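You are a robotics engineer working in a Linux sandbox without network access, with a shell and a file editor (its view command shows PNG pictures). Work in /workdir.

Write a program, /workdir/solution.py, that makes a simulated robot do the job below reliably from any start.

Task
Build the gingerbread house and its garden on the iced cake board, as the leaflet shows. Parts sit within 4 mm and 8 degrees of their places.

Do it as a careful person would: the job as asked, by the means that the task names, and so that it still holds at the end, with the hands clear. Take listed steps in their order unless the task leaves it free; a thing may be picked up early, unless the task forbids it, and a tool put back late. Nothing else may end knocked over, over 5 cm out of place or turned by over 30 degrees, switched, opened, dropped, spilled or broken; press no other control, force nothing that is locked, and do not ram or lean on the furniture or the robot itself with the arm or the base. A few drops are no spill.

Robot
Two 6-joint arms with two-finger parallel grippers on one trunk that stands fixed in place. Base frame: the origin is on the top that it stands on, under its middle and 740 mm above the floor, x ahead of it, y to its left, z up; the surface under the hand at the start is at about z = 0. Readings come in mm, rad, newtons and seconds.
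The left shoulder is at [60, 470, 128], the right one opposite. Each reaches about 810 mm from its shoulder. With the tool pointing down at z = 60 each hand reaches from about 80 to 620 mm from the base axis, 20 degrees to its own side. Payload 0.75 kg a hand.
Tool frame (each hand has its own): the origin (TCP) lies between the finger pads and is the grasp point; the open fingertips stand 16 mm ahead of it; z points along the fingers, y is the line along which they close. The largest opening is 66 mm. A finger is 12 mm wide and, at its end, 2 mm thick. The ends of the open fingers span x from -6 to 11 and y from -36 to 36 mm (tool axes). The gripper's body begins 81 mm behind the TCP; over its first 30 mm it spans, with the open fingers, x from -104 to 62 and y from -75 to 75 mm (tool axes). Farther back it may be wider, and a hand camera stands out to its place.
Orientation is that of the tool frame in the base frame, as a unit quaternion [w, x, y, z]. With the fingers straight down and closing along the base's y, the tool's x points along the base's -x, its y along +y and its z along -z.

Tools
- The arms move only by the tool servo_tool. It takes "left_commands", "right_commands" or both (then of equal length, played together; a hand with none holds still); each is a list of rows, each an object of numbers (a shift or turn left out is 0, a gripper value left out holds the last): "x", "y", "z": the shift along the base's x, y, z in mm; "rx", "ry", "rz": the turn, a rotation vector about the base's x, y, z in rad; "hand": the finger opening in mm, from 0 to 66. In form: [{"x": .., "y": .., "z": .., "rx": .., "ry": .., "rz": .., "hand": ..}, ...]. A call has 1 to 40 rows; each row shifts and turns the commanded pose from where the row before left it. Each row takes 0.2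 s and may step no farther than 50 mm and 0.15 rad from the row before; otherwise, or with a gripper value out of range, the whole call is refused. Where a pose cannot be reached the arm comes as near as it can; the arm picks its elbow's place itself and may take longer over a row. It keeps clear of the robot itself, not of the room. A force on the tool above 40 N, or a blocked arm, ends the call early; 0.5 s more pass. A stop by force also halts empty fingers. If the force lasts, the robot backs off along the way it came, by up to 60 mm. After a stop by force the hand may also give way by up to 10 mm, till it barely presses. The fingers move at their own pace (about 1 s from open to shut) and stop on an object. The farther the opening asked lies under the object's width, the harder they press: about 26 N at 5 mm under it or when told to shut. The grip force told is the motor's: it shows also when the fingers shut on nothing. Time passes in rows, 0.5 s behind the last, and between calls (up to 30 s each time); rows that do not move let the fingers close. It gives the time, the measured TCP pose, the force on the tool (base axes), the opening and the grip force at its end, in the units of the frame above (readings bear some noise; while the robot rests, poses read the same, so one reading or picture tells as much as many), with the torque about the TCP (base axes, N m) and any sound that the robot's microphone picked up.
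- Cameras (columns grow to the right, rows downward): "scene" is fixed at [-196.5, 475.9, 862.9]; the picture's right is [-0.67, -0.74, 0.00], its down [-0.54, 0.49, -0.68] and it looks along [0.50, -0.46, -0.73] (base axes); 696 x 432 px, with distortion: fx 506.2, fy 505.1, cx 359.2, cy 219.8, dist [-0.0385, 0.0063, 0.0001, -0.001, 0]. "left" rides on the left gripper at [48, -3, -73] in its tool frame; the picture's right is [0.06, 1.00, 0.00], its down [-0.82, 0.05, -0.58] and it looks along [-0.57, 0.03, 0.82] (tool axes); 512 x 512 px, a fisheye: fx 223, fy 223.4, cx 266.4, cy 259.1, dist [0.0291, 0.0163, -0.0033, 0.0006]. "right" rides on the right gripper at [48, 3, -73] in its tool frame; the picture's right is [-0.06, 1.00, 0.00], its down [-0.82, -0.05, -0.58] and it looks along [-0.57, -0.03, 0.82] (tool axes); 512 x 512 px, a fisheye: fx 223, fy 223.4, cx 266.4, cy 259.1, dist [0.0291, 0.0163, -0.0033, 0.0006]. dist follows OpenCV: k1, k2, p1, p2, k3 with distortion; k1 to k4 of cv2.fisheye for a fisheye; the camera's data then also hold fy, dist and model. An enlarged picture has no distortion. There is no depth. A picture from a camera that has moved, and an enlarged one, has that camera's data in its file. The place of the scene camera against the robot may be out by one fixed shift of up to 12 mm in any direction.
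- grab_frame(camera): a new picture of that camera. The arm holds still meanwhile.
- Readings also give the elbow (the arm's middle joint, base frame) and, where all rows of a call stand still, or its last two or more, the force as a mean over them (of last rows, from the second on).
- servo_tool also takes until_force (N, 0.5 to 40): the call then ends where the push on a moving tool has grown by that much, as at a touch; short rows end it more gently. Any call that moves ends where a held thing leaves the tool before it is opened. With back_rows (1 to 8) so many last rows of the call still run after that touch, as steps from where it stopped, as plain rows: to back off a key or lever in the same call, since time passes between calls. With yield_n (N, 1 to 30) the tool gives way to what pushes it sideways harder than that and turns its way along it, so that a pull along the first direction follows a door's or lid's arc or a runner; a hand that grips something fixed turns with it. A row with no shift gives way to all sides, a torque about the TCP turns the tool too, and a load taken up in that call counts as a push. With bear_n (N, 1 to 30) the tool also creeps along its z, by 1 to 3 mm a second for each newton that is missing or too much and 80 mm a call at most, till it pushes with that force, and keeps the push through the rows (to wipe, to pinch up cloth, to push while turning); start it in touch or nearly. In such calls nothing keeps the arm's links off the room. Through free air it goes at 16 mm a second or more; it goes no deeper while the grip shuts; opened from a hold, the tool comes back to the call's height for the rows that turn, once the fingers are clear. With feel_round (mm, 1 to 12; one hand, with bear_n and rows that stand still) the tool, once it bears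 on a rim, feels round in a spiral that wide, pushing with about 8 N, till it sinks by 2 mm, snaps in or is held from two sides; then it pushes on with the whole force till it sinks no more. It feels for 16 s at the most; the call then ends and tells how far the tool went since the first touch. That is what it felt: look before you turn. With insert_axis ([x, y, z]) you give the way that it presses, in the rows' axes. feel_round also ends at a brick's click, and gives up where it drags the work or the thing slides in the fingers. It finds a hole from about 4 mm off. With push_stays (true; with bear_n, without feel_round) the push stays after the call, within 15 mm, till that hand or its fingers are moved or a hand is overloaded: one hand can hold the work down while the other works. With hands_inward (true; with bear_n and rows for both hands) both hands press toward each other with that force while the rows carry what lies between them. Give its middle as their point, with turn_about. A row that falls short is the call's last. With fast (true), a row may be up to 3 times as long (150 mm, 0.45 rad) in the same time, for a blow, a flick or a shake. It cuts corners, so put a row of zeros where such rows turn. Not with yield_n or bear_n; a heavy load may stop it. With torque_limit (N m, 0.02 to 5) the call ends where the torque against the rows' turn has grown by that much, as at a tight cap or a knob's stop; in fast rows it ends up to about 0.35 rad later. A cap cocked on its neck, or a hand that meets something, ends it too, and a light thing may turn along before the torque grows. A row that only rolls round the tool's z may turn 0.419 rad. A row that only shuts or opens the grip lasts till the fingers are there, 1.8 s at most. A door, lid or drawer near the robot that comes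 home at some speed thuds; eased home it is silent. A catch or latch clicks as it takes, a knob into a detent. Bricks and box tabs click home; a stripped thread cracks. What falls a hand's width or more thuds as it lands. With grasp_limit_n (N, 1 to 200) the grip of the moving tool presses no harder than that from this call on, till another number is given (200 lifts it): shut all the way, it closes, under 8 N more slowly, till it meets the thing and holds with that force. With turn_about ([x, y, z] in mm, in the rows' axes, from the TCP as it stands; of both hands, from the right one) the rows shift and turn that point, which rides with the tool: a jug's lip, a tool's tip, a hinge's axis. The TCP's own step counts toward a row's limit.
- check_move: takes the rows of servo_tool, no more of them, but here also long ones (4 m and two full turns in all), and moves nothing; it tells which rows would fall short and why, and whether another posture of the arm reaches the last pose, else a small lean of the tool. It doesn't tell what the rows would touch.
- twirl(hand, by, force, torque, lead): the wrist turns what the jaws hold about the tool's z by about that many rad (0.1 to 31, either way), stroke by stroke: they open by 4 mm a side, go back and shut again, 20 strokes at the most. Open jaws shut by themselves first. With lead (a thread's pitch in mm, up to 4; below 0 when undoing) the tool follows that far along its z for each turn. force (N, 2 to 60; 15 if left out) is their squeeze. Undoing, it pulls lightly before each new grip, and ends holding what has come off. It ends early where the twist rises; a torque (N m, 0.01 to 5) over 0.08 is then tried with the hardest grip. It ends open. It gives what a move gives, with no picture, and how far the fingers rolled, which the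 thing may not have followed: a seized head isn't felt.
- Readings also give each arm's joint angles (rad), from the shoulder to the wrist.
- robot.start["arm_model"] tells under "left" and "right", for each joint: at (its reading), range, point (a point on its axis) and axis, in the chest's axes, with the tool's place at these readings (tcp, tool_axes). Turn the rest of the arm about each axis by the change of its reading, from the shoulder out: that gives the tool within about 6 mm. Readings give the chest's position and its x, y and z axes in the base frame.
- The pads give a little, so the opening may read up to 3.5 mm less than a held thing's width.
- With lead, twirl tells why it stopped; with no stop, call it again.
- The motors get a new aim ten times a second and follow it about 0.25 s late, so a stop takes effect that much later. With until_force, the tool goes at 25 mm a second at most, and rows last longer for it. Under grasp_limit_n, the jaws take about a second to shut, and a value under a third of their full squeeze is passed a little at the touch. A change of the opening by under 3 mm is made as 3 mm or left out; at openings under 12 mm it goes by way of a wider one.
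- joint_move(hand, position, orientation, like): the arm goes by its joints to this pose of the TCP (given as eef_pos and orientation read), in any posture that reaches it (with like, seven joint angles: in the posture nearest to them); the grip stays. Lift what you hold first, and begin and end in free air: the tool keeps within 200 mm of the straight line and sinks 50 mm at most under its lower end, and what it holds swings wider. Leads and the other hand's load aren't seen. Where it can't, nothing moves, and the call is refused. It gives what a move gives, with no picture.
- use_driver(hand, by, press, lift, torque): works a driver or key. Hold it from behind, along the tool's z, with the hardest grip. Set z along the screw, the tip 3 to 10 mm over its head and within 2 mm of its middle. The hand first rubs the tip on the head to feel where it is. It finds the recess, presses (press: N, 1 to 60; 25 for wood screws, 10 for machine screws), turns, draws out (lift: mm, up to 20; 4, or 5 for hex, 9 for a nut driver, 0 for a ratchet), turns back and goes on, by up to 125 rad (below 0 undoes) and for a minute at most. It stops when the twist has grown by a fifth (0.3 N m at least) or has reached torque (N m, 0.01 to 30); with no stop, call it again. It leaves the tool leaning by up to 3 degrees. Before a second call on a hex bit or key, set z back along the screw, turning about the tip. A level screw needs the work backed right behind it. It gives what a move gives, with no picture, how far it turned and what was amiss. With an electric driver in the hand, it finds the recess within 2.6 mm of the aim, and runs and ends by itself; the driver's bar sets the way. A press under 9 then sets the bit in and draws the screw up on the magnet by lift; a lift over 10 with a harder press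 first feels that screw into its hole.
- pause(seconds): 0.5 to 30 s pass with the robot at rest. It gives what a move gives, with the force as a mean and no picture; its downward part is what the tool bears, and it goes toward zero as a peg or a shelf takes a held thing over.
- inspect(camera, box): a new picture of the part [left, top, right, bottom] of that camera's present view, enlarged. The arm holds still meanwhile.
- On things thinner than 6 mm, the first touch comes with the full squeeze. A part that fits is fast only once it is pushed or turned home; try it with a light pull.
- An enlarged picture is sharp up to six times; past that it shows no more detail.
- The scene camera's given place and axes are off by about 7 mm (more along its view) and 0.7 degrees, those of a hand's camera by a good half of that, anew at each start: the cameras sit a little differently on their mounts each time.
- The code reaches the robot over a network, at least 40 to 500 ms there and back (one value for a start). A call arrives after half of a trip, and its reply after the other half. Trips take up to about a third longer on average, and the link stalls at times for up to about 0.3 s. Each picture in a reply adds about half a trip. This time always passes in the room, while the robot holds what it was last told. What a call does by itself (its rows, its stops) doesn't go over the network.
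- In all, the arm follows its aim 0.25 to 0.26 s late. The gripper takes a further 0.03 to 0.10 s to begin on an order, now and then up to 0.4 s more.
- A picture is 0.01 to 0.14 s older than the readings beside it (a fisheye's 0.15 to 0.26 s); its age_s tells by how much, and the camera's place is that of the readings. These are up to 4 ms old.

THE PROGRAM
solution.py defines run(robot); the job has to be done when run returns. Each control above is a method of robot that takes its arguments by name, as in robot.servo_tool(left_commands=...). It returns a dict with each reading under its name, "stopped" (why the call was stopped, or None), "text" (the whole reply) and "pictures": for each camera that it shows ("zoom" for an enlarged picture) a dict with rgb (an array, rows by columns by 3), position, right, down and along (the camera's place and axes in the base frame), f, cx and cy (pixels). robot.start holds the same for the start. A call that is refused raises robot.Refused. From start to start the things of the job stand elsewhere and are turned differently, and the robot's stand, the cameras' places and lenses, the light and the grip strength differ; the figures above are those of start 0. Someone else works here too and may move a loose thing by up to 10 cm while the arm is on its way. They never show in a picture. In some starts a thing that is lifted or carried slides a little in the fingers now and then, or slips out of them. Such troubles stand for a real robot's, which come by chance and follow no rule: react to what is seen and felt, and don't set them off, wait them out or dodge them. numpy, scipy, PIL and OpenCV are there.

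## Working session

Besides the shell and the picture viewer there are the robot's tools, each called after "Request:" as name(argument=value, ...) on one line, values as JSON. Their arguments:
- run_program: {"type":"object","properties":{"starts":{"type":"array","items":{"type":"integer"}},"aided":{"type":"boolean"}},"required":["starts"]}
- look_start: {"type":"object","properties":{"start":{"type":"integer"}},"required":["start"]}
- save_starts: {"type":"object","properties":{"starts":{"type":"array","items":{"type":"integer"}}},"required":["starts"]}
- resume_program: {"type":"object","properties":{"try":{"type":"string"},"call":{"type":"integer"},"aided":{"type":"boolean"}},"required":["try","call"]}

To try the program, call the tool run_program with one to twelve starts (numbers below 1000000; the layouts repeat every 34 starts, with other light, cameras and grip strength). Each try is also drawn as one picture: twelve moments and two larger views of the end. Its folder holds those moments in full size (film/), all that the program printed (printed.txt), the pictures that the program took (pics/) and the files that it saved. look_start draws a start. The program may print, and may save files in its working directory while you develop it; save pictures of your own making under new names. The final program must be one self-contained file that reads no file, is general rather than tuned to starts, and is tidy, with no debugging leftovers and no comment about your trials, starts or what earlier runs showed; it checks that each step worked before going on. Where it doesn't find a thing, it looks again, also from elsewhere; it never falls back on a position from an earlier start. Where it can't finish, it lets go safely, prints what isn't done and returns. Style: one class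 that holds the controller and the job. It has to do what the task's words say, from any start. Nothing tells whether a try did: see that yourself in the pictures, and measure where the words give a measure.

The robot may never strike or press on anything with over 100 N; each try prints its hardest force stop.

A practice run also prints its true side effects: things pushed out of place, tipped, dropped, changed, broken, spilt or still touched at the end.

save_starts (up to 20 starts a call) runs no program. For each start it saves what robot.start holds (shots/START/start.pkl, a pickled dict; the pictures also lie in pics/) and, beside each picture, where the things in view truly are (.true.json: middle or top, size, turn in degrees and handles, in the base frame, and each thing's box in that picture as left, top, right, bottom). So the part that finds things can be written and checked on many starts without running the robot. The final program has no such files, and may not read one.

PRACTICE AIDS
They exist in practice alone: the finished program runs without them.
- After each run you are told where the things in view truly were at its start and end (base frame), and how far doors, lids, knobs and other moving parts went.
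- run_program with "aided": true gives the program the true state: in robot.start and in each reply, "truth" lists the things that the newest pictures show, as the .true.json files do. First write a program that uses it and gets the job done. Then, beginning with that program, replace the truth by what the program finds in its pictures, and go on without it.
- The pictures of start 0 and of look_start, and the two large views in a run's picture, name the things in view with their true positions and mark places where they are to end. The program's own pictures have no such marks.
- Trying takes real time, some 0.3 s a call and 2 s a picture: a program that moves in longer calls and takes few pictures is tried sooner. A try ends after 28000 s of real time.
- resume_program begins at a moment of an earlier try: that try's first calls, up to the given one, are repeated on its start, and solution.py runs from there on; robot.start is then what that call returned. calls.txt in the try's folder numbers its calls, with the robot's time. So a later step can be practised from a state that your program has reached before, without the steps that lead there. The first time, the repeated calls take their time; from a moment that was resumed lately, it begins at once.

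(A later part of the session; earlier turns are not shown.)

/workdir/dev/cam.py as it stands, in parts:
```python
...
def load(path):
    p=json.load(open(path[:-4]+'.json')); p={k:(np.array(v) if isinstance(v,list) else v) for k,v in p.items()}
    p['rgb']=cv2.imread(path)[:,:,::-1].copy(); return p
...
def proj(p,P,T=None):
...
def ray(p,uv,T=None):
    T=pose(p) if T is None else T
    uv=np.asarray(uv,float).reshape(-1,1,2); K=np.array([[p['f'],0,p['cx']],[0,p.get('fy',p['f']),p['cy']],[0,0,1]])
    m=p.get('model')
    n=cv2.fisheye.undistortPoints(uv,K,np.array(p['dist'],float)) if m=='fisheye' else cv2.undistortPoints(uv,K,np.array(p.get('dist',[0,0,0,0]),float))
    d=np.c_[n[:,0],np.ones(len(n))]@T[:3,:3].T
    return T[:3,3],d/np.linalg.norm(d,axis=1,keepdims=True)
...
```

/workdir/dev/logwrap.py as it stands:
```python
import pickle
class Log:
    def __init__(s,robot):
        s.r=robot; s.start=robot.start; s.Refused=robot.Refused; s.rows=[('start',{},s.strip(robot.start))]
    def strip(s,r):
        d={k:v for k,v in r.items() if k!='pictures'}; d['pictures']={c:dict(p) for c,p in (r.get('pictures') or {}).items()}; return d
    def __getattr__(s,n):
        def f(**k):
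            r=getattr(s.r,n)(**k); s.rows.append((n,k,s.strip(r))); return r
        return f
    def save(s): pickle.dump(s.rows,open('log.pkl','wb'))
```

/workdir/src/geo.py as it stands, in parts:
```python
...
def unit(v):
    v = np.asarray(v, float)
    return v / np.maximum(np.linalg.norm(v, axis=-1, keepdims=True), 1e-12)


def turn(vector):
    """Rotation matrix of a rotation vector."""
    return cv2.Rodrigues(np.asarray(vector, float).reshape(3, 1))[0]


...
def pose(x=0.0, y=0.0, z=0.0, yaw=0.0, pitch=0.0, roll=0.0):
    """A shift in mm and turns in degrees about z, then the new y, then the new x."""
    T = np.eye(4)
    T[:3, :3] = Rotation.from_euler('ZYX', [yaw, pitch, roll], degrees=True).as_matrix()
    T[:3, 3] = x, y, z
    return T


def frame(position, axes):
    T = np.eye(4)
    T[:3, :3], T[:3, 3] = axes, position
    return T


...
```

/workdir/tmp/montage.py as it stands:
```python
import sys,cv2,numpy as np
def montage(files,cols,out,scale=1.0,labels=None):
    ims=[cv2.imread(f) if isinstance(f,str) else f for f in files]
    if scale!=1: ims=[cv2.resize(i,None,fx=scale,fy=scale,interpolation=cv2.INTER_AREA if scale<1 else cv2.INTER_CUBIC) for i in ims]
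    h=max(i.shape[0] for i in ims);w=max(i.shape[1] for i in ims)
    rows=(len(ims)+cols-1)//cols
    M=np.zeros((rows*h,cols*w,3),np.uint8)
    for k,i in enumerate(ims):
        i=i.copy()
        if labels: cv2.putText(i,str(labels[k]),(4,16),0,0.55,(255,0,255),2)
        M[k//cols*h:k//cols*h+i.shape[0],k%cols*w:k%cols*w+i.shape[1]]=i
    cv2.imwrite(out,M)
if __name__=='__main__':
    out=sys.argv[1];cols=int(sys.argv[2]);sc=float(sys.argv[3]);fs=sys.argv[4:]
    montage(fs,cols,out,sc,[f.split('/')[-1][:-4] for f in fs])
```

Request:
run_program(starts=[17,2,19], aided=true)

```text
start 17: the program ran to its end; ended at 257 s after 198 calls; force stops 0; side effects: none; picture: runs/006_start17/film.png
truly, at the start (base frame, mm): iced cake board middle [266.0, -40.0, 15.0], turned -15.0 degrees; doorway gable middle [433.0, 354.0, 64.0], turned -91.0 degrees; gingerbread wall middle [368.0, 355.0, 40.0], turned -91.0 degrees; gingerbread roof middle [194.0, 364.0, 22.0], turned 74.0 degrees; window gable middle [431.0, 210.0, 64.0], turned -91.0 degrees; gingerbread wall middle [366.0, 211.0, 40.0], turned -91.0 degrees; gingerbread roof middle [195.0, 191.0, 22.0], turned 173.0 degrees; split-top tree biscuit middle [360.0, -255.0, 41.0], turned -90.0 degrees; pointed tree biscuit middle [425.0, -255.0, 46.0], turned -90.0 degrees; gingerbread fence middle [285.0, -258.0, 27.0], turned -90.0 degrees; candy cane middle [360.0, -447.0, 46.0], turned -90.0 degrees; split-top tree biscuit middle [360.0, -345.0, 41.0], turned -90.0 degrees; pointed tree biscuit middle [425.0, -345.0, 46.0], turned -90.0 degrees; gingerbread fence middle [285.0, -353.0, 27.0], turned -90.0 degrees; candy cane middle [425.0, -447.0, 46.0], turned -90.0 degrees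; chocolate door biscuit middle [215.0, -255.0, 32.0], turned -90.0 degrees
truly, at the end (base frame, mm): iced cake board middle [266.0, -40.0, 15.0], turned -15.0 degrees; doorway gable middle [433.0, 354.0, 64.0], turned -91.0 degrees; gingerbread wall middle [368.0, 355.0, 40.0], turned -91.0 degrees; gingerbread roof middle [194.0, 364.0, 22.0], turned 74.0 degrees; window gable middle [431.0, 210.0, 64.0], turned -91.0 degrees; gingerbread wall middle [366.0, 211.0, 40.0], turned -91.0 degrees; gingerbread roof middle [195.0, 191.0, 22.0], turned 173.0 degrees; split-top tree biscuit middle [360.0, -255.0, 41.0], turned -90.0 degrees; pointed tree biscuit middle [425.0, -255.0, 46.0], turned -90.0 degrees; gingerbread fence middle [285.0, -258.0, 27.0], turned -90.0 degrees; candy cane middle [360.0, -447.0, 46.0], turned -90.0 degrees; split-top tree biscuit middle [360.0, -345.0, 41.0], turned -90.0 degrees; pointed tree biscuit middle [425.0, -345.0, 46.0], turned -90.0 degrees; gingerbread fence middle [285.0, -353.0, 27.0], turned -90.0 degrees; candy cane middle [425.0, -447.0, 46.0], turned -90.0 degrees; chocolate door biscuit middle [215.0, -255.0, 32.0], turned -90.0 degrees
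0.61 10.42] [-3.14  5.83 -1.2 ] F [-11.3, -17.1, -6.5] w 66.0 None [0.99 0.5  0.   1.01 0.06 1.73 1.  ]
right cmd [252.5  -28.65 155.26] err [16.    0.75  7.94] [ 0.59  6.01 -1.61] F [5.4, 9.3, 5.1] w 66.0 None [1.09 0.5  0.   1.07 0.1  1.61 1.81]
right cmd [ 286.27 -123.82  102.68] err [14.03  0.52 -0.28] [ 2.53  4.84 -1.49] F [9.5, 14.0, -0.7] w 66.0 None [0.92 0.28 0.   1.62 0.1  1.25 2.21]
right cmd [221.95 -61.88 132.98] err [14.75 -3.12 11.12] [-0.6   6.32 -2.28] F [-5.3, -11.9, -3.2] w 66.0 None [1.12 0.34 0.   1.39 0.1  1.47 1.54]
right cmd [ 313.65 -105.33  120.89] err [12.35  0.43 11.41] [-3.69  5.44 -1.96] F [-7.8, -8.2, -0.5] w 66.0 None [0.93 0.42 0.   1.31 0.04 1.52 0.78]
right cmd [ 250.43 -129.44  121.59] err [14.97  1.14  1.91] [-7.    3.82  0.63] F [10.1, 11.6, 0.8] w 66.0 None [ 0.84  0.25  0.    1.66  0.4   1.38 -0.04]
right cmd [ 311.84 -121.83  164.82] err [11.46 -0.07 11.38] [-6.6  -0.33 -0.76] F [-9.0, -8.6, -5.1] w 66.0 None [ 0.79  0.28  0.    1.4   0.31  1.5  -0.68]
right cmd [287.46 -38.38 129.56] err [13.74 -2.92 10.94] [-2.64 -4.73 -1.44] F [-5.1, -14.4, -1.0] w 66.0 None [ 1.23  0.56  0.    1.11 -0.43  1.59 -1.12]
right cmd [268.6  -77.58  98.89] err [12.2  -0.02 -2.29] [-0.84 -4.25 -2.41] F [8.4, 16.1, 0.2] w 66.0 None [ 1.06  0.35  0.    1.54  0.01  1.22 -2.02]
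right cmd [313.83 -84.89 121.97] err [14.17 -0.21  0.33] [-2.74 -4.06 -2.71] F [1.4, 0.9, -3.7] w 66.0 None [ 1.14  0.29  0.    1.62 -0.48  1.09 -1.07]
right cmd [ 276.22 -125.87   97.23] err [13.28 -0.03  1.17] [-6.97 -0.13 -3.04] F [6.3, 13.8, -0.2] w 66.0 None [ 1.09  0.18  0.    1.8  -0.25  1.05 -0.23]
right cmd [222.29 -99.85  98.78] err [15.81  0.05  0.32] [-7.04  2.99 -2.67] F [6.5, 14.3, -0.3] w 66.0 None [ 1.21  0.16  0.    1.82 -0.21  1.03  0.46]
right cmd [ 292.59 -120.69  102.74] err [11.61 -2.11 12.26] [-3.58  5.58  0.06] F [-7.2, -8.3, -1.3] w 66.0 None [0.86 0.19 0.   1.73 0.24 1.1  0.64]
right cmd [265.66 -37.99 157.37] err [18.24 -8.71  5.53] [4.45 3.28 0.87] F [-15.7, -26.0, -8.6] w 66.0 None [1.02 0.84 0.   0.52 0.18 2.18 1.73]
right cmd [294.97 -30.2  147.88] err [ 18.53  -8.8  -12.08] [2.61 0.37 3.13] F [11.9, 15.7, 2.4] w 66.0 None [1.   0.38 0.   1.37 0.11 1.2  2.2 ]
right cmd [276. -80. 220.] err [16.8 -9.6  1.3] [-1.46  5.9   2.69] F [-8.1, -12.1, -8.8] w 66.0 None [0.99 0.37 0.   1.09 0.07 1.76 0.43]
right cmd [ 300. -330.  300.] err [19.2 -3.7  2.3] [1.49 5.62 2.98] F [11.9, 7.0, 6.7] w 66.0 None [ 0.44 -0.14  0.    1.49  0.07  1.88  0.41]

start 2: the program ran to its end; ended at 179 s after 198 calls; force stops 0; side effects: pressed on light switch with the arm or base; picture: runs/006_start2/film.png
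truly, at the start (base frame, mm): iced cake board middle [263.0, 14.0, 15.0], turned 86.0 degrees; doorway gable middle [425.0, 392.0, 64.0], turned -90.0 degrees; gingerbread wall middle [360.0, 392.0, 40.0], turned -90.0 degrees; gingerbread roof middle [237.0, 357.0, 22.0], turned 91.0 degrees; window gable middle [425.0, 248.0, 64.0], turned -90.0 degrees; gingerbread wall middle [360.0, 248.0, 40.0], turned -90.0 degrees; gingerbread roof middle [120.0, 271.0, 12.0], turned -85.0 degrees; split-top tree biscuit middle [360.0, -205.0, 41.0], turned -90.0 degrees; pointed tree biscuit middle [425.0, -205.0, 46.0], turned -90.0 degrees; gingerbread fence middle [285.0, -208.0, 27.0], turned -90.0 degrees; candy cane middle [360.0, -397.0, 46.0], turned -90.0 degrees; split-top tree biscuit middle [360.0, -295.0, 41.0], turned -90.0 degrees; pointed tree biscuit middle [425.0, -295.0, 46.0], turned -90.0 degrees; gingerbread fence middle [285.0, -303.0, 27.0], turned -90.0 degrees; candy cane middle [425.0, -397.0, 46.0], turned -90.0 degrees; chocolate door biscuit middle [215.0, -205.0, 32.0], turned -90.0 degrees
truly, at the end (base frame, mm): iced cake board middle [263.0, 14.0, 15.0], turned 86.0 degrees; doorway gable middle [425.0, 392.0, 64.0], turned -90.0 degrees; gingerbread wall middle [360.0, 392.0, 40.0], turned -90.0 degrees; gingerbread roof middle [237.0, 357.0, 22.0], turned 91.0 degrees; window gable middle [425.0, 248.0, 64.0], turned -90.0 degrees; gingerbread wall middle [360.0, 248.0, 40.0], turned -90.0 degrees; gingerbread roof middle [120.0, 271.0, 12.0], turned -85.0 degrees; split-top tree biscuit middle [360.0, -205.0, 41.0], turned -90.0 degrees; pointed tree biscuit middle [425.0, -205.0, 46.0], turned -90.0 degrees; gingerbread fence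 middle [285.0, -208.0, 27.0], turned -90.0 degrees; candy cane middle [360.0, -397.0, 46.0], turned -90.0 degrees; split-top tree biscuit middle [360.0, -295.0, 41.0], turned -90.0 degrees; pointed tree biscuit middle [425.0, -295.0, 46.0], turned -90.0 degrees; gingerbread fence middle [285.0, -303.0, 27.0], turned -90.0 degrees; candy cane middle [425.0, -397.0, 46.0], turned -90.0 degrees; chocolate door biscuit middle [215.0, -205.0, 32.0], turned -90.0 degrees
.   0.93 0.12 1.59 3.06]
right cmd [249.5   25.35 155.26] err [105.   -71.25  58.94] [  7.66   8.28 -81.94] F [-3.0, -3.9, -3.4] w 66.1 None [0.92 0.49 0.   0.93 0.12 1.59 3.06]
right cmd [283.27 -69.82 102.68] err [ 75.03  22.82 107.12] [  9.4    5.32 -47.83] F [10.7, 15.0, 5.9] w 66.1 None [0.91 0.49 0.   0.95 0.13 1.57 3.06]
right cmd [218.95  -7.88 132.98] err [ 86.95   7.98 110.02] [  3.47  11.79 -58.68] F [2.6, 5.0, 4.4] w 66.1 None [1.01 0.79 0.   0.29 0.22 2.   2.53]
right cmd [310.65 -51.33 120.89] err [  2.75  47.53 110.71] [ -1.09  12.77 -87.87] F [4.0, 5.0, 1.9] w 66.1 None [1.   0.79 0.   0.34 0.22 1.99 2.46]
right cmd [247.43 -75.44 121.59] err [  5.17  49.64 106.91] [-34.88  34.75 -74.88] F [13.7, 18.5, 6.1] w 66.1 None [0.93 0.47 0.   1.03 0.61 1.72 1.72]
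right cmd [308.84 -67.83 164.82] err [-18.94  43.43 107.78] [-38.15  34.76 -87.28] F [-7.3, -8.4, -3.7] w 66.1 None [0.9  0.79 0.   0.27 0.62 2.13 1.48]
right cmd [284.46  15.62 129.56] err [  5.64 -40.02 142.84] [  -6.73   15.89 -152.18] F [-3.4, -5.0, -0.5] w 66.1 None [0.9  0.79 0.   0.26 0.62 2.13 1.47]
right cmd [265.6  -23.58  98.89] err [ 20.4  -11.42 152.11] [ 61.08 -15.95 166.88] F [9.4, 11.1, 4.8] w 66.1 None [0.87 0.82 0.   0.34 0.72 2.19 1.29]
right cmd [310.83 -30.89 121.97] err [ 21.97 -10.81 147.23] [-33.47 -45.47 170.15] F [13.1, 14.7, 6.5] w 66.1 None [0.89 0.3  0.   1.1  0.3  1.41 1.51]
right cmd [273.22 -71.87  97.23] err [ 20.08 -11.63 153.57] [-52.49 -68.86 156.78] F [8.7, 11.5, 4.3] w 66.1 None [ 1.01 -0.14  0.    1.84  0.07  0.69  2.61]
right cmd [219.29 -45.85  98.78] err [ 58.31 -30.15 152.92] [  61.12   58.96 -132.66] F [6.9, 11.7, 3.6] w 66.1 None [ 1.12 -0.16  0.    1.87 -0.2   0.65  3.06]
right cmd [289.59 -66.69 102.74] err [-10.49 -10.81 148.66] [  38.97   35.25 -100.18] F [2.8, 7.0, -1.8] w 66.1 None [ 1.11 -0.16  0.    1.87 -0.19  0.65  3.06]
right cmd [262.66  16.01 157.37] err [ 17.14 -96.01  93.03] [ 54.65 -27.61 -71.38] F [-0.3, -3.3, -7.9] w 66.1 None [ 1.11 -0.16  0.    1.87 -0.19  0.67  3.06]
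right cmd [291.97  23.8  147.88] err [ -11.77 -103.7   102.92] [ 33.68 -10.78 -31.11] F [-1.6, -1.0, -7.7] w 66.1 None [ 1.11 -0.16  0.    1.86 -0.19  0.67  3.06]
right cmd [273. -26. 220.] err [ -11.2 -104.3  116. ] [  7.04  38.11 -30.85] F [-12.5, -12.6, -11.8] w 66.1 None [0.74 0.27 0.   0.99 0.7  2.04 1.05]
right cmd [ 300. -330.  300.] err [-15.8  31.7  78. ] [ 21.    32.5  -18.18] F [13.6, 4.3, 10.2] w 66.1 None [ 0.27 -0.04  0.    1.26  0.71  2.19  0.95]

start 19: the program ran to its end; ended at 195 s after 198 calls; force stops 0; side effects: none; picture: runs/006_start19/film.png
truly, at the start (base frame, mm): iced cake board middle [313.0, -51.0, 15.0], turned -90.0 degrees; doorway gable middle [425.0, 346.0, 64.0], turned -88.0 degrees; gingerbread wall middle [360.0, 344.0, 40.0], turned -88.0 degrees; gingerbread roof middle [245.0, 339.0, 22.0], turned -88.0 degrees; window gable middle [431.0, 202.0, 64.0], turned -88.0 degrees; gingerbread wall middle [366.0, 200.0, 40.0], turned -88.0 degrees; gingerbread roof middle [236.0, 174.0, 22.0], turned 18.0 degrees; split-top tree biscuit middle [360.0, -255.0, 41.0], turned -90.0 degrees; pointed tree biscuit middle [425.0, -255.0, 46.0], turned -90.0 degrees; gingerbread fence middle [285.0, -258.0, 27.0], turned -90.0 degrees; candy cane middle [360.0, -447.0, 46.0], turned -90.0 degrees; split-top tree biscuit middle [360.0, -345.0, 41.0], turned -90.0 degrees; pointed tree biscuit middle [425.0, -345.0, 46.0], turned -90.0 degrees; gingerbread fence middle [285.0, -353.0, 27.0], turned -90.0 degrees; candy cane middle [425.0, -447.0, 46.0], turned -90.0 degrees; chocolate door biscuit middle [215.0, -255.0, 32.0], turned -90.0 degrees
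truly, at the end (base frame, mm): iced cake board middle [313.0, -51.0, 15.0], turned -90.0 degrees; doorway gable middle [425.0, 346.0, 64.0], turned -88.0 degrees; gingerbread wall middle [360.0, 344.0, 40.0], turned -88.0 degrees; gingerbread roof middle [245.0, 339.0, 22.0], turned -88.0 degrees; window gable middle [431.0, 202.0, 64.0], turned -88.0 degrees; gingerbread wall middle [366.0, 200.0, 40.0], turned -88.0 degrees; gingerbread roof middle [236.0, 174.0, 22.0], turned 18.0 degrees; split-top tree biscuit middle [360.0, -255.0, 41.0], turned -90.0 degrees; pointed tree biscuit middle [425.0, -255.0, 46.0], turned -90.0 degrees; gingerbread fence middle [285.0, -258.0, 27.0], turned -90.0 degrees; candy cane middle [360.0, -447.0, 46.0], turned -90.0 degrees; split-top tree biscuit middle [360.0, -345.0, 41.0], turned -90.0 degrees; pointed tree biscuit middle [425.0, -345.0, 46.0], turned -90.0 degrees; gingerbread fence middle [285.0, -353.0, 27.0], turned -90.0 degrees; candy cane middle [425.0, -447.0, 46.0], turned -90.0 degrees; chocolate door biscuit middle [215.0, -255.0, 32.0], turned -90.0 degrees
88  6.52 -1.2 ] F [-14.3, -16.6, -8.4] w 65.9 None [0.89 0.61 0.   0.79 0.07 1.84 0.92]
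right cmd [299.5  -39.65 155.26] err [18.7   3.75  3.94] [ 0.79  6.91 -1.6 ] F [13.1, 18.7, 4.9] w 65.9 None [0.99 0.59 0.   0.94 0.11 1.67 1.72]
right cmd [ 333.27 -134.82  102.68] err [15.03  4.12  8.82] [ 3.72  4.52 -1.24] F [10.4, 10.6, -0.2] w 65.9 None [0.82 0.34 0.   1.5  0.11 1.31 2.11]
right cmd [268.95 -72.88 132.98] err [15.85  0.68 21.62] [ 0.72  6.52 -1.94] F [-7.6, -13.5, -4.7] w 65.9 None [1.01 0.39 0.   1.29 0.1  1.52 1.43]
right cmd [ 360.65 -116.33  120.89] err [14.05  2.23 20.51] [-2.5   6.34 -1.85] F [-10.0, -9.4, -3.8] w 65.9 None [0.82 0.5  0.   1.14 0.05 1.61 0.68]
right cmd [ 297.43 -140.44  121.59] err [16.17  2.24 10.41] [-6.83  5.05  1.14] F [10.4, 10.8, 0.6] w 65.9 None [ 0.74  0.34  0.    1.5   0.39  1.5  -0.11]
right cmd [ 358.84 -132.83  164.82] err [13.86  2.63 21.08] [-6.86  0.47  0.06] F [-11.3, -9.4, -4.5] w 65.9 None [ 0.7   0.41  0.    1.18  0.31  1.63 -0.74]
right cmd [334.46 -49.38 129.56] err [15.74  2.08 21.34] [-3.42 -5.07 -1.35] F [-3.8, -6.7, 0.8] w 65.9 None [ 1.14  0.62  0.    0.97 -0.45  1.64 -1.24]
right cmd [315.6  -88.58  98.89] err [15.1   3.38  7.31] [-1.29 -4.71 -1.95] F [8.5, 13.0, -0.9] w 65.9 None [ 0.96  0.41  0.    1.42 -0.    1.28 -2.12]
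right cmd [360.83 -95.89 121.97] err [15.97  2.49 10.23] [-3.95 -4.09 -2.96] F [4.7, 5.4, -0.8] w 65.9 None [ 1.03  0.34  0.    1.51 -0.46  1.12 -1.2 ]
right cmd [ 323.22 -136.87   97.23] err [15.38  3.37 10.57] [-7.74  1.2  -2.78] F [7.8, 10.8, -0.3] w 65.9 None [ 0.96  0.24  0.    1.68 -0.21  1.11 -0.38]
right cmd [ 269.29 -110.85   98.78] err [17.71  1.45 11.42] [-7.36  4.61 -2.23] F [6.5, 11.0, 0.3] w 65.9 None [ 1.07  0.19  0.    1.73 -0.15  1.08  0.28]
right cmd [ 339.59 -131.69  102.74] err [14.31  1.09 21.76] [-2.72  6.38  0.55] F [-9.8, -8.1, -2.8] w 65.9 None [0.75 0.27 0.   1.58 0.26 1.19 0.53]
right cmd [312.66 -48.99 157.37] err [ 23.34 -15.01   8.93] [9.72 2.2  5.12] F [-12.6, -17.9, -5.8] w 65.9 None [0.93 0.87 0.   0.43 0.14 2.18 1.54]
right cmd [341.97 -41.2  147.88] err [ 22.43 -14.5   -6.68] [ 4.15 -4.78  7.39] F [11.4, 12.8, 2.1] w 65.9 None [0.9  0.39 0.   1.35 0.09 1.16 2.03]
right cmd [323. -91. 220.] err [ 21.1 -15.3  10.7] [2.99 7.93 7.8 ] F [-10.4, -13.6, -8.5] w 65.9 None [0.85 0.42 0.   0.98 0.14 1.8  0.22]
right cmd [ 300. -330.  300.] err [ 26.6 -11.8   8.9] [6.43 5.85 8.03] F [10.8, 4.6, 6.3] w 65.9 None [ 0.36 -0.14  0.    1.47  0.14  1.88  0.25]
```

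```bash
cd /workdir
cd dev; cat > kin0.py <<'E'
from dv import *
def qpose(r,h):
    q=r[h+'_orientation']; return frame(r[h+'_eef_pos'],Rotation.from_quat(list(q[1:])+[q[0]]).as_matrix())
def logs(run): return pickle.load(open(f'/workdir/runs/{run}/log.pkl','rb'))
if __name__=='__main__':
    from scipy.optimize import least_squares
    L=logs('006_start17')
    def fk(q,h,p):
        s=1 if h=='right' else -1
        T=pose(p[0],-s*p[1],p[2],np.degrees(s*q[0]))@pose(pitch=np.degrees(q[1]))@pose(p[3],0,p[4])@pose(pitch=np.degrees(q[3]+p[7]))@pose(roll=np.degrees(s*q[4]),yaw=0)
        return T
    m=L[0][2]['arm_model']
    for h in m:
        print(h,np.array(m[h]['at']));print(np.array(m[h]['point']).tolist(),np.array(m[h]['axis']).round(3).tolist(),m[h]['tcp'])
    def fk2(q,h):
        a=m[h]; T=np.eye(4)
        for j in range(7):
            if j==2: continue
            Rm=turn(unit(a['axis'][j])*(q[j]-a['at'][j])); p=np.array(a['point'][j]); T=T@frame(p-Rm@p,Rm)
        return pose(0,0,128)@T@frame(a['tcp'],np.array(a['tool_axes']).T)
    for h in m:
        E=np.array([gap(fk2(r[h+'_joint angles'],h),qpose(r,h)) for n,k,r in L if h+'_joint angles' in r])
        print(h,E.mean(0)*[1,1,1,57,57,57],E.std(0)*[1,1,1,57,57,57],np.abs(E).max(0))
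    print([ (n,list(r.keys())) for n,k,r in L if n=='grab_frame'][0])
    print([ (n,list(r.keys()),r['text']) for n,k,r in L if n=='inspect'][0])
    L=logs('006_start2')
    for i,(n,k,r) in enumerate(L):
        if n=='servo_tool' and 'right_commands' in k and 20<i<75: print(i,r['right_eef_pos'],r['right_elbow'],r['right_joint angles'],r['right_ft_force'],[x for x in r['text'].split('\n') if not x.startswith(('left','right','chest','clock'))])
E
python3 kin0.py; cd ..; python3 tmp/montage.py tmp/a.png 4 0.7 runs/006_start2/film/*.png
```

```text
left [ 0.   -0.07  0.    1.61 -0.    1.62  0.  ]
[[60.0, 470.0, -48.0], [60.0, 470.0, 0.0], [60.0, 470.0, 0.0], [98.7, 469.9, 303.4], [298.6, 469.6, 310.2], [398.5, 469.4, 313.6], [397.1, 469.6, 208.8]] [[0.0, 0.0, -1.0], [0.002, 1.0, 0.0], [0.0, 0.0, 0.0], [0.002, 1.0, 0.0], [-0.999, 0.002, -0.034], [0.002, 1.0, 0.002], [0.014, -0.002, 1.0]] [395.9, 469.8, 113.8]
right [ 0.42 -0.15  0.    1.67  0.    1.63  0.41]
[[60.0, -470.0, -48.0], [60.0, -470.0, 0.0], [60.0, -470.0, 0.0], [73.6, -464.0, 305.5], [256.3, -383.1, 315.4], [347.6, -342.7, 320.3], [346.6, -343.0, 215.5]] [[0.0, 0.0, 1.0], [-0.405, 0.914, 0.0], [0.0, 0.0, 0.0], [-0.405, 0.914, 0.0], [0.913, 0.404, 0.049], [-0.405, 0.914, 0.002], [-0.01, -0.002, -1.0]] [345.7, -343.2, 120.5]
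left [-0.06 -0.05 -0.01  0.01 -0.    0.01] [0.23 0.25 0.29 0.06 0.06 0.06] [0.69 0.76 0.83 0.   0.   0.  ]
right [ 0.06 -0.02  0.1   0.01  0.01 -0.  ] [0.24 0.21 0.29 0.07 0.07 0.06] [0.78 0.49 0.78 0.   0.   0.  ]
('grab_frame', ['stopped', 'text', 'taken', 'truth', 'pictures'])
('inspect', ['stopped', 'text', '2.65 times; it has an f, cx and cy of its own', 'truth', 'pictures'], '2.65 times; it has an f, cx and cy of its own')
36 [278.9, -323.8, 246.8] [14.0, -508.0, 428.1] [0.693, -0.393, 0.0, 1.911, -0.136, 1.511, 0.728] [-0.7, -7.0, -8.6] ['the right upper arm leant on something, up to 160 N', 'hardest press of base, trunk or arm so far: 157 N', 'stops so far: 1', 'stopped in row 4 (right hand): the arm was blocked (upper arm on something outside); the commanded pose is now the measured one']
42 [325.5, -251.6, 249.5] [96.0, -435.0, 429.8] [0.761, -0.031, 0.0, 1.543, -0.124, 1.663, 1.688] [-9.7, -8.7, -8.8] ['the right upper arm leant on something, up to 19 N', 'hardest press of base, trunk or arm so far: 157 N', 'stops so far: 1']
48 [357.4, -398.8, 246.1] [59.1, -470.2, 434.0] [0.183, -0.199, 0.0, 1.733, 0.079, 1.576, -1.1] [-9.1, -0.2, -8.3] ['hardest press of base, trunk or arm so far: 157 N', 'stops so far: 1']
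54 [393.4, -328.4, 245.6] [213.0, -416.9, 387.0] [0.332, 0.363, 0.0, 1.108, 0.157, 2.189, 0.29] [-17.5, -6.1, -8.2] ['hardest press of base, trunk or arm so far: 157 N', 'stops so far: 1']
60 [408.4, -248.6, 247.3] [184.9, -385.1, 394.1] [0.597, 0.323, 0.0, 1.08, -0.065, 1.913, 2.445] [-16.5, -11.5, -9.7] ['hardest press of base, trunk or arm so far: 157 N', 'stops so far: 1']
66 [365.7, -321.8, 330.9] [159.0, -425.9, 413.8] [0.415, 0.164, 0.0, 1.03, 0.073, 2.185, 0.89] [5.8, 3.4, -0.6] ['hardest press of base, trunk or arm so far: 157 N', 'stops so far: 1']
```

View /workdir/tmp/a.png

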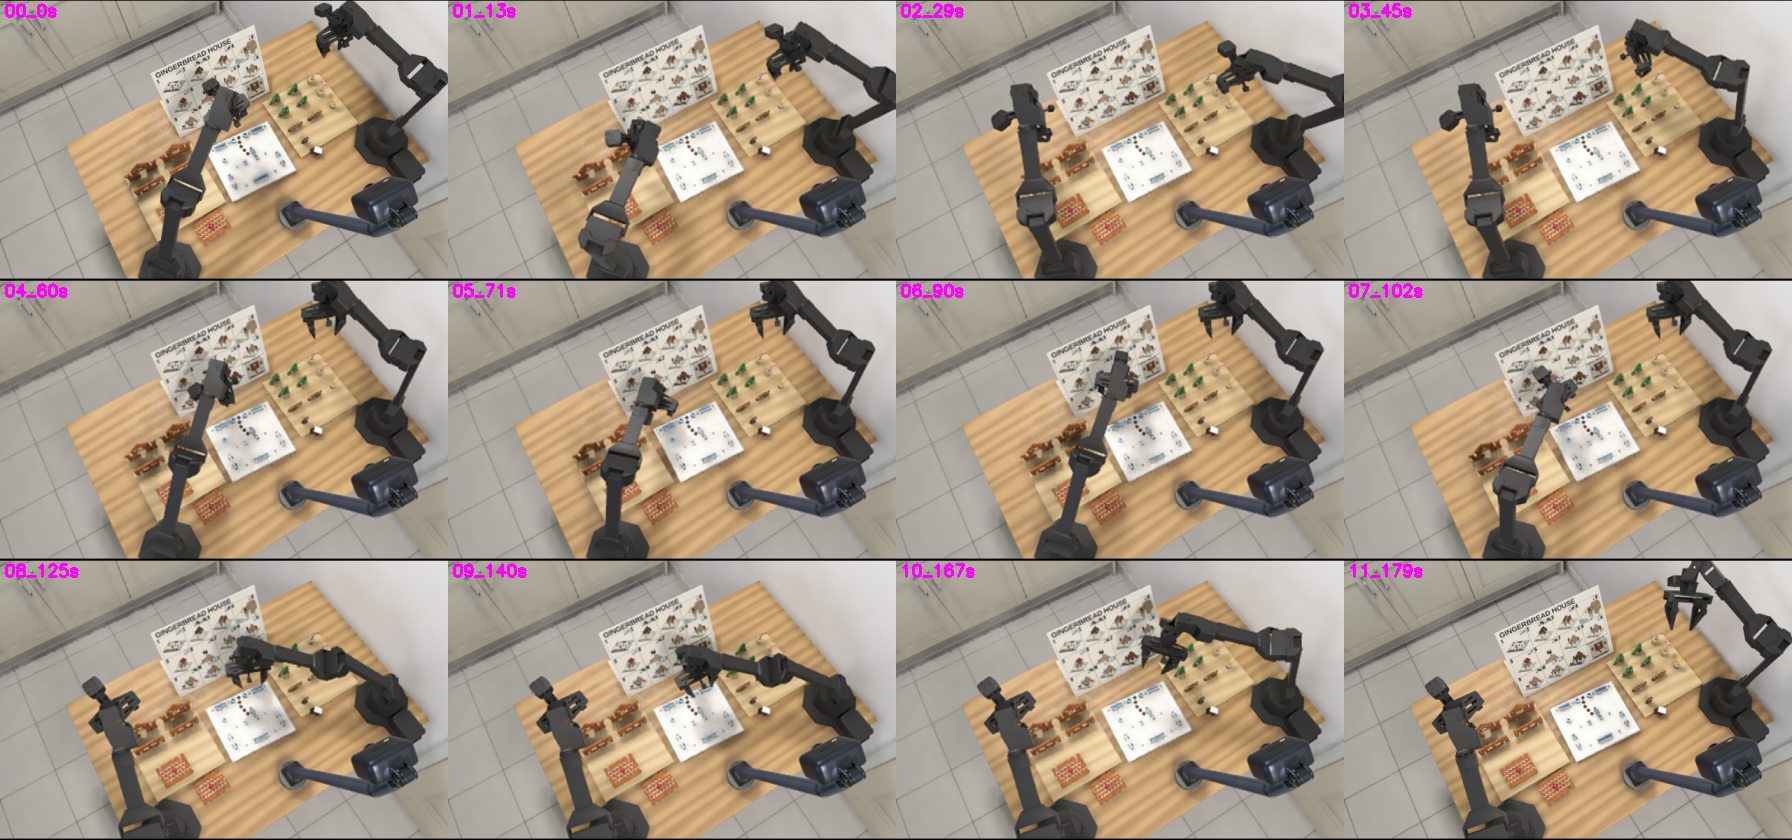

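```bash
cd /workdir/dev; python3 - <<'E'
from dv import *
ims=[];pts={5:(588,69),13:(641,12),6:(578,69),8:(571,85),15:None,9:None,18:None,11:None}
O=[];D=[]
for k in (5,13,8,6):
    p=cam.load(f'../shots/{k}/pics/000_scene.png'); o,d=cam.ray(p,[pts[k]]); O.append(o);D.append(d[0])
A=sum(np.eye(3)-np.outer(d,d) for d in D); b=sum((np.eye(3)-np.outer(d,d))@o for o,d in zip(O,D)); X=np.linalg.solve(A,b); print(X,[np.linalg.norm(np.cross(X-o,d)).round(1) for o,d in zip(O,D)])
for k in (5,9,15,13,18,11,7,17):
    p=cam.load(f'../shots/{k}/pics/000_scene.png'); im=p['rgb'][:,:,::-1].copy()
    u=cam.proj(p,X); cv2.circle(im,tuple(u.astype(int)),3,(0,0,255),-1)
    for y,c in ((-600,(255,0,0)),):
        for x in range(-200,1400,100):
            u=cam.proj(p,[x,y,-740]); cv2.circle(im,tuple(u.astype(int)),2,c,-1)
    ims.append(im[:,196:])
montage(ims,4,'../tmp/a.png',1,(5,9,15,13,18,11,7,17))
E
```

```text
[  49.76 -561.49  486.77] [np.float64(34.1), np.float64(17.8), np.float64(13.8), np.float64(37.4)]
```

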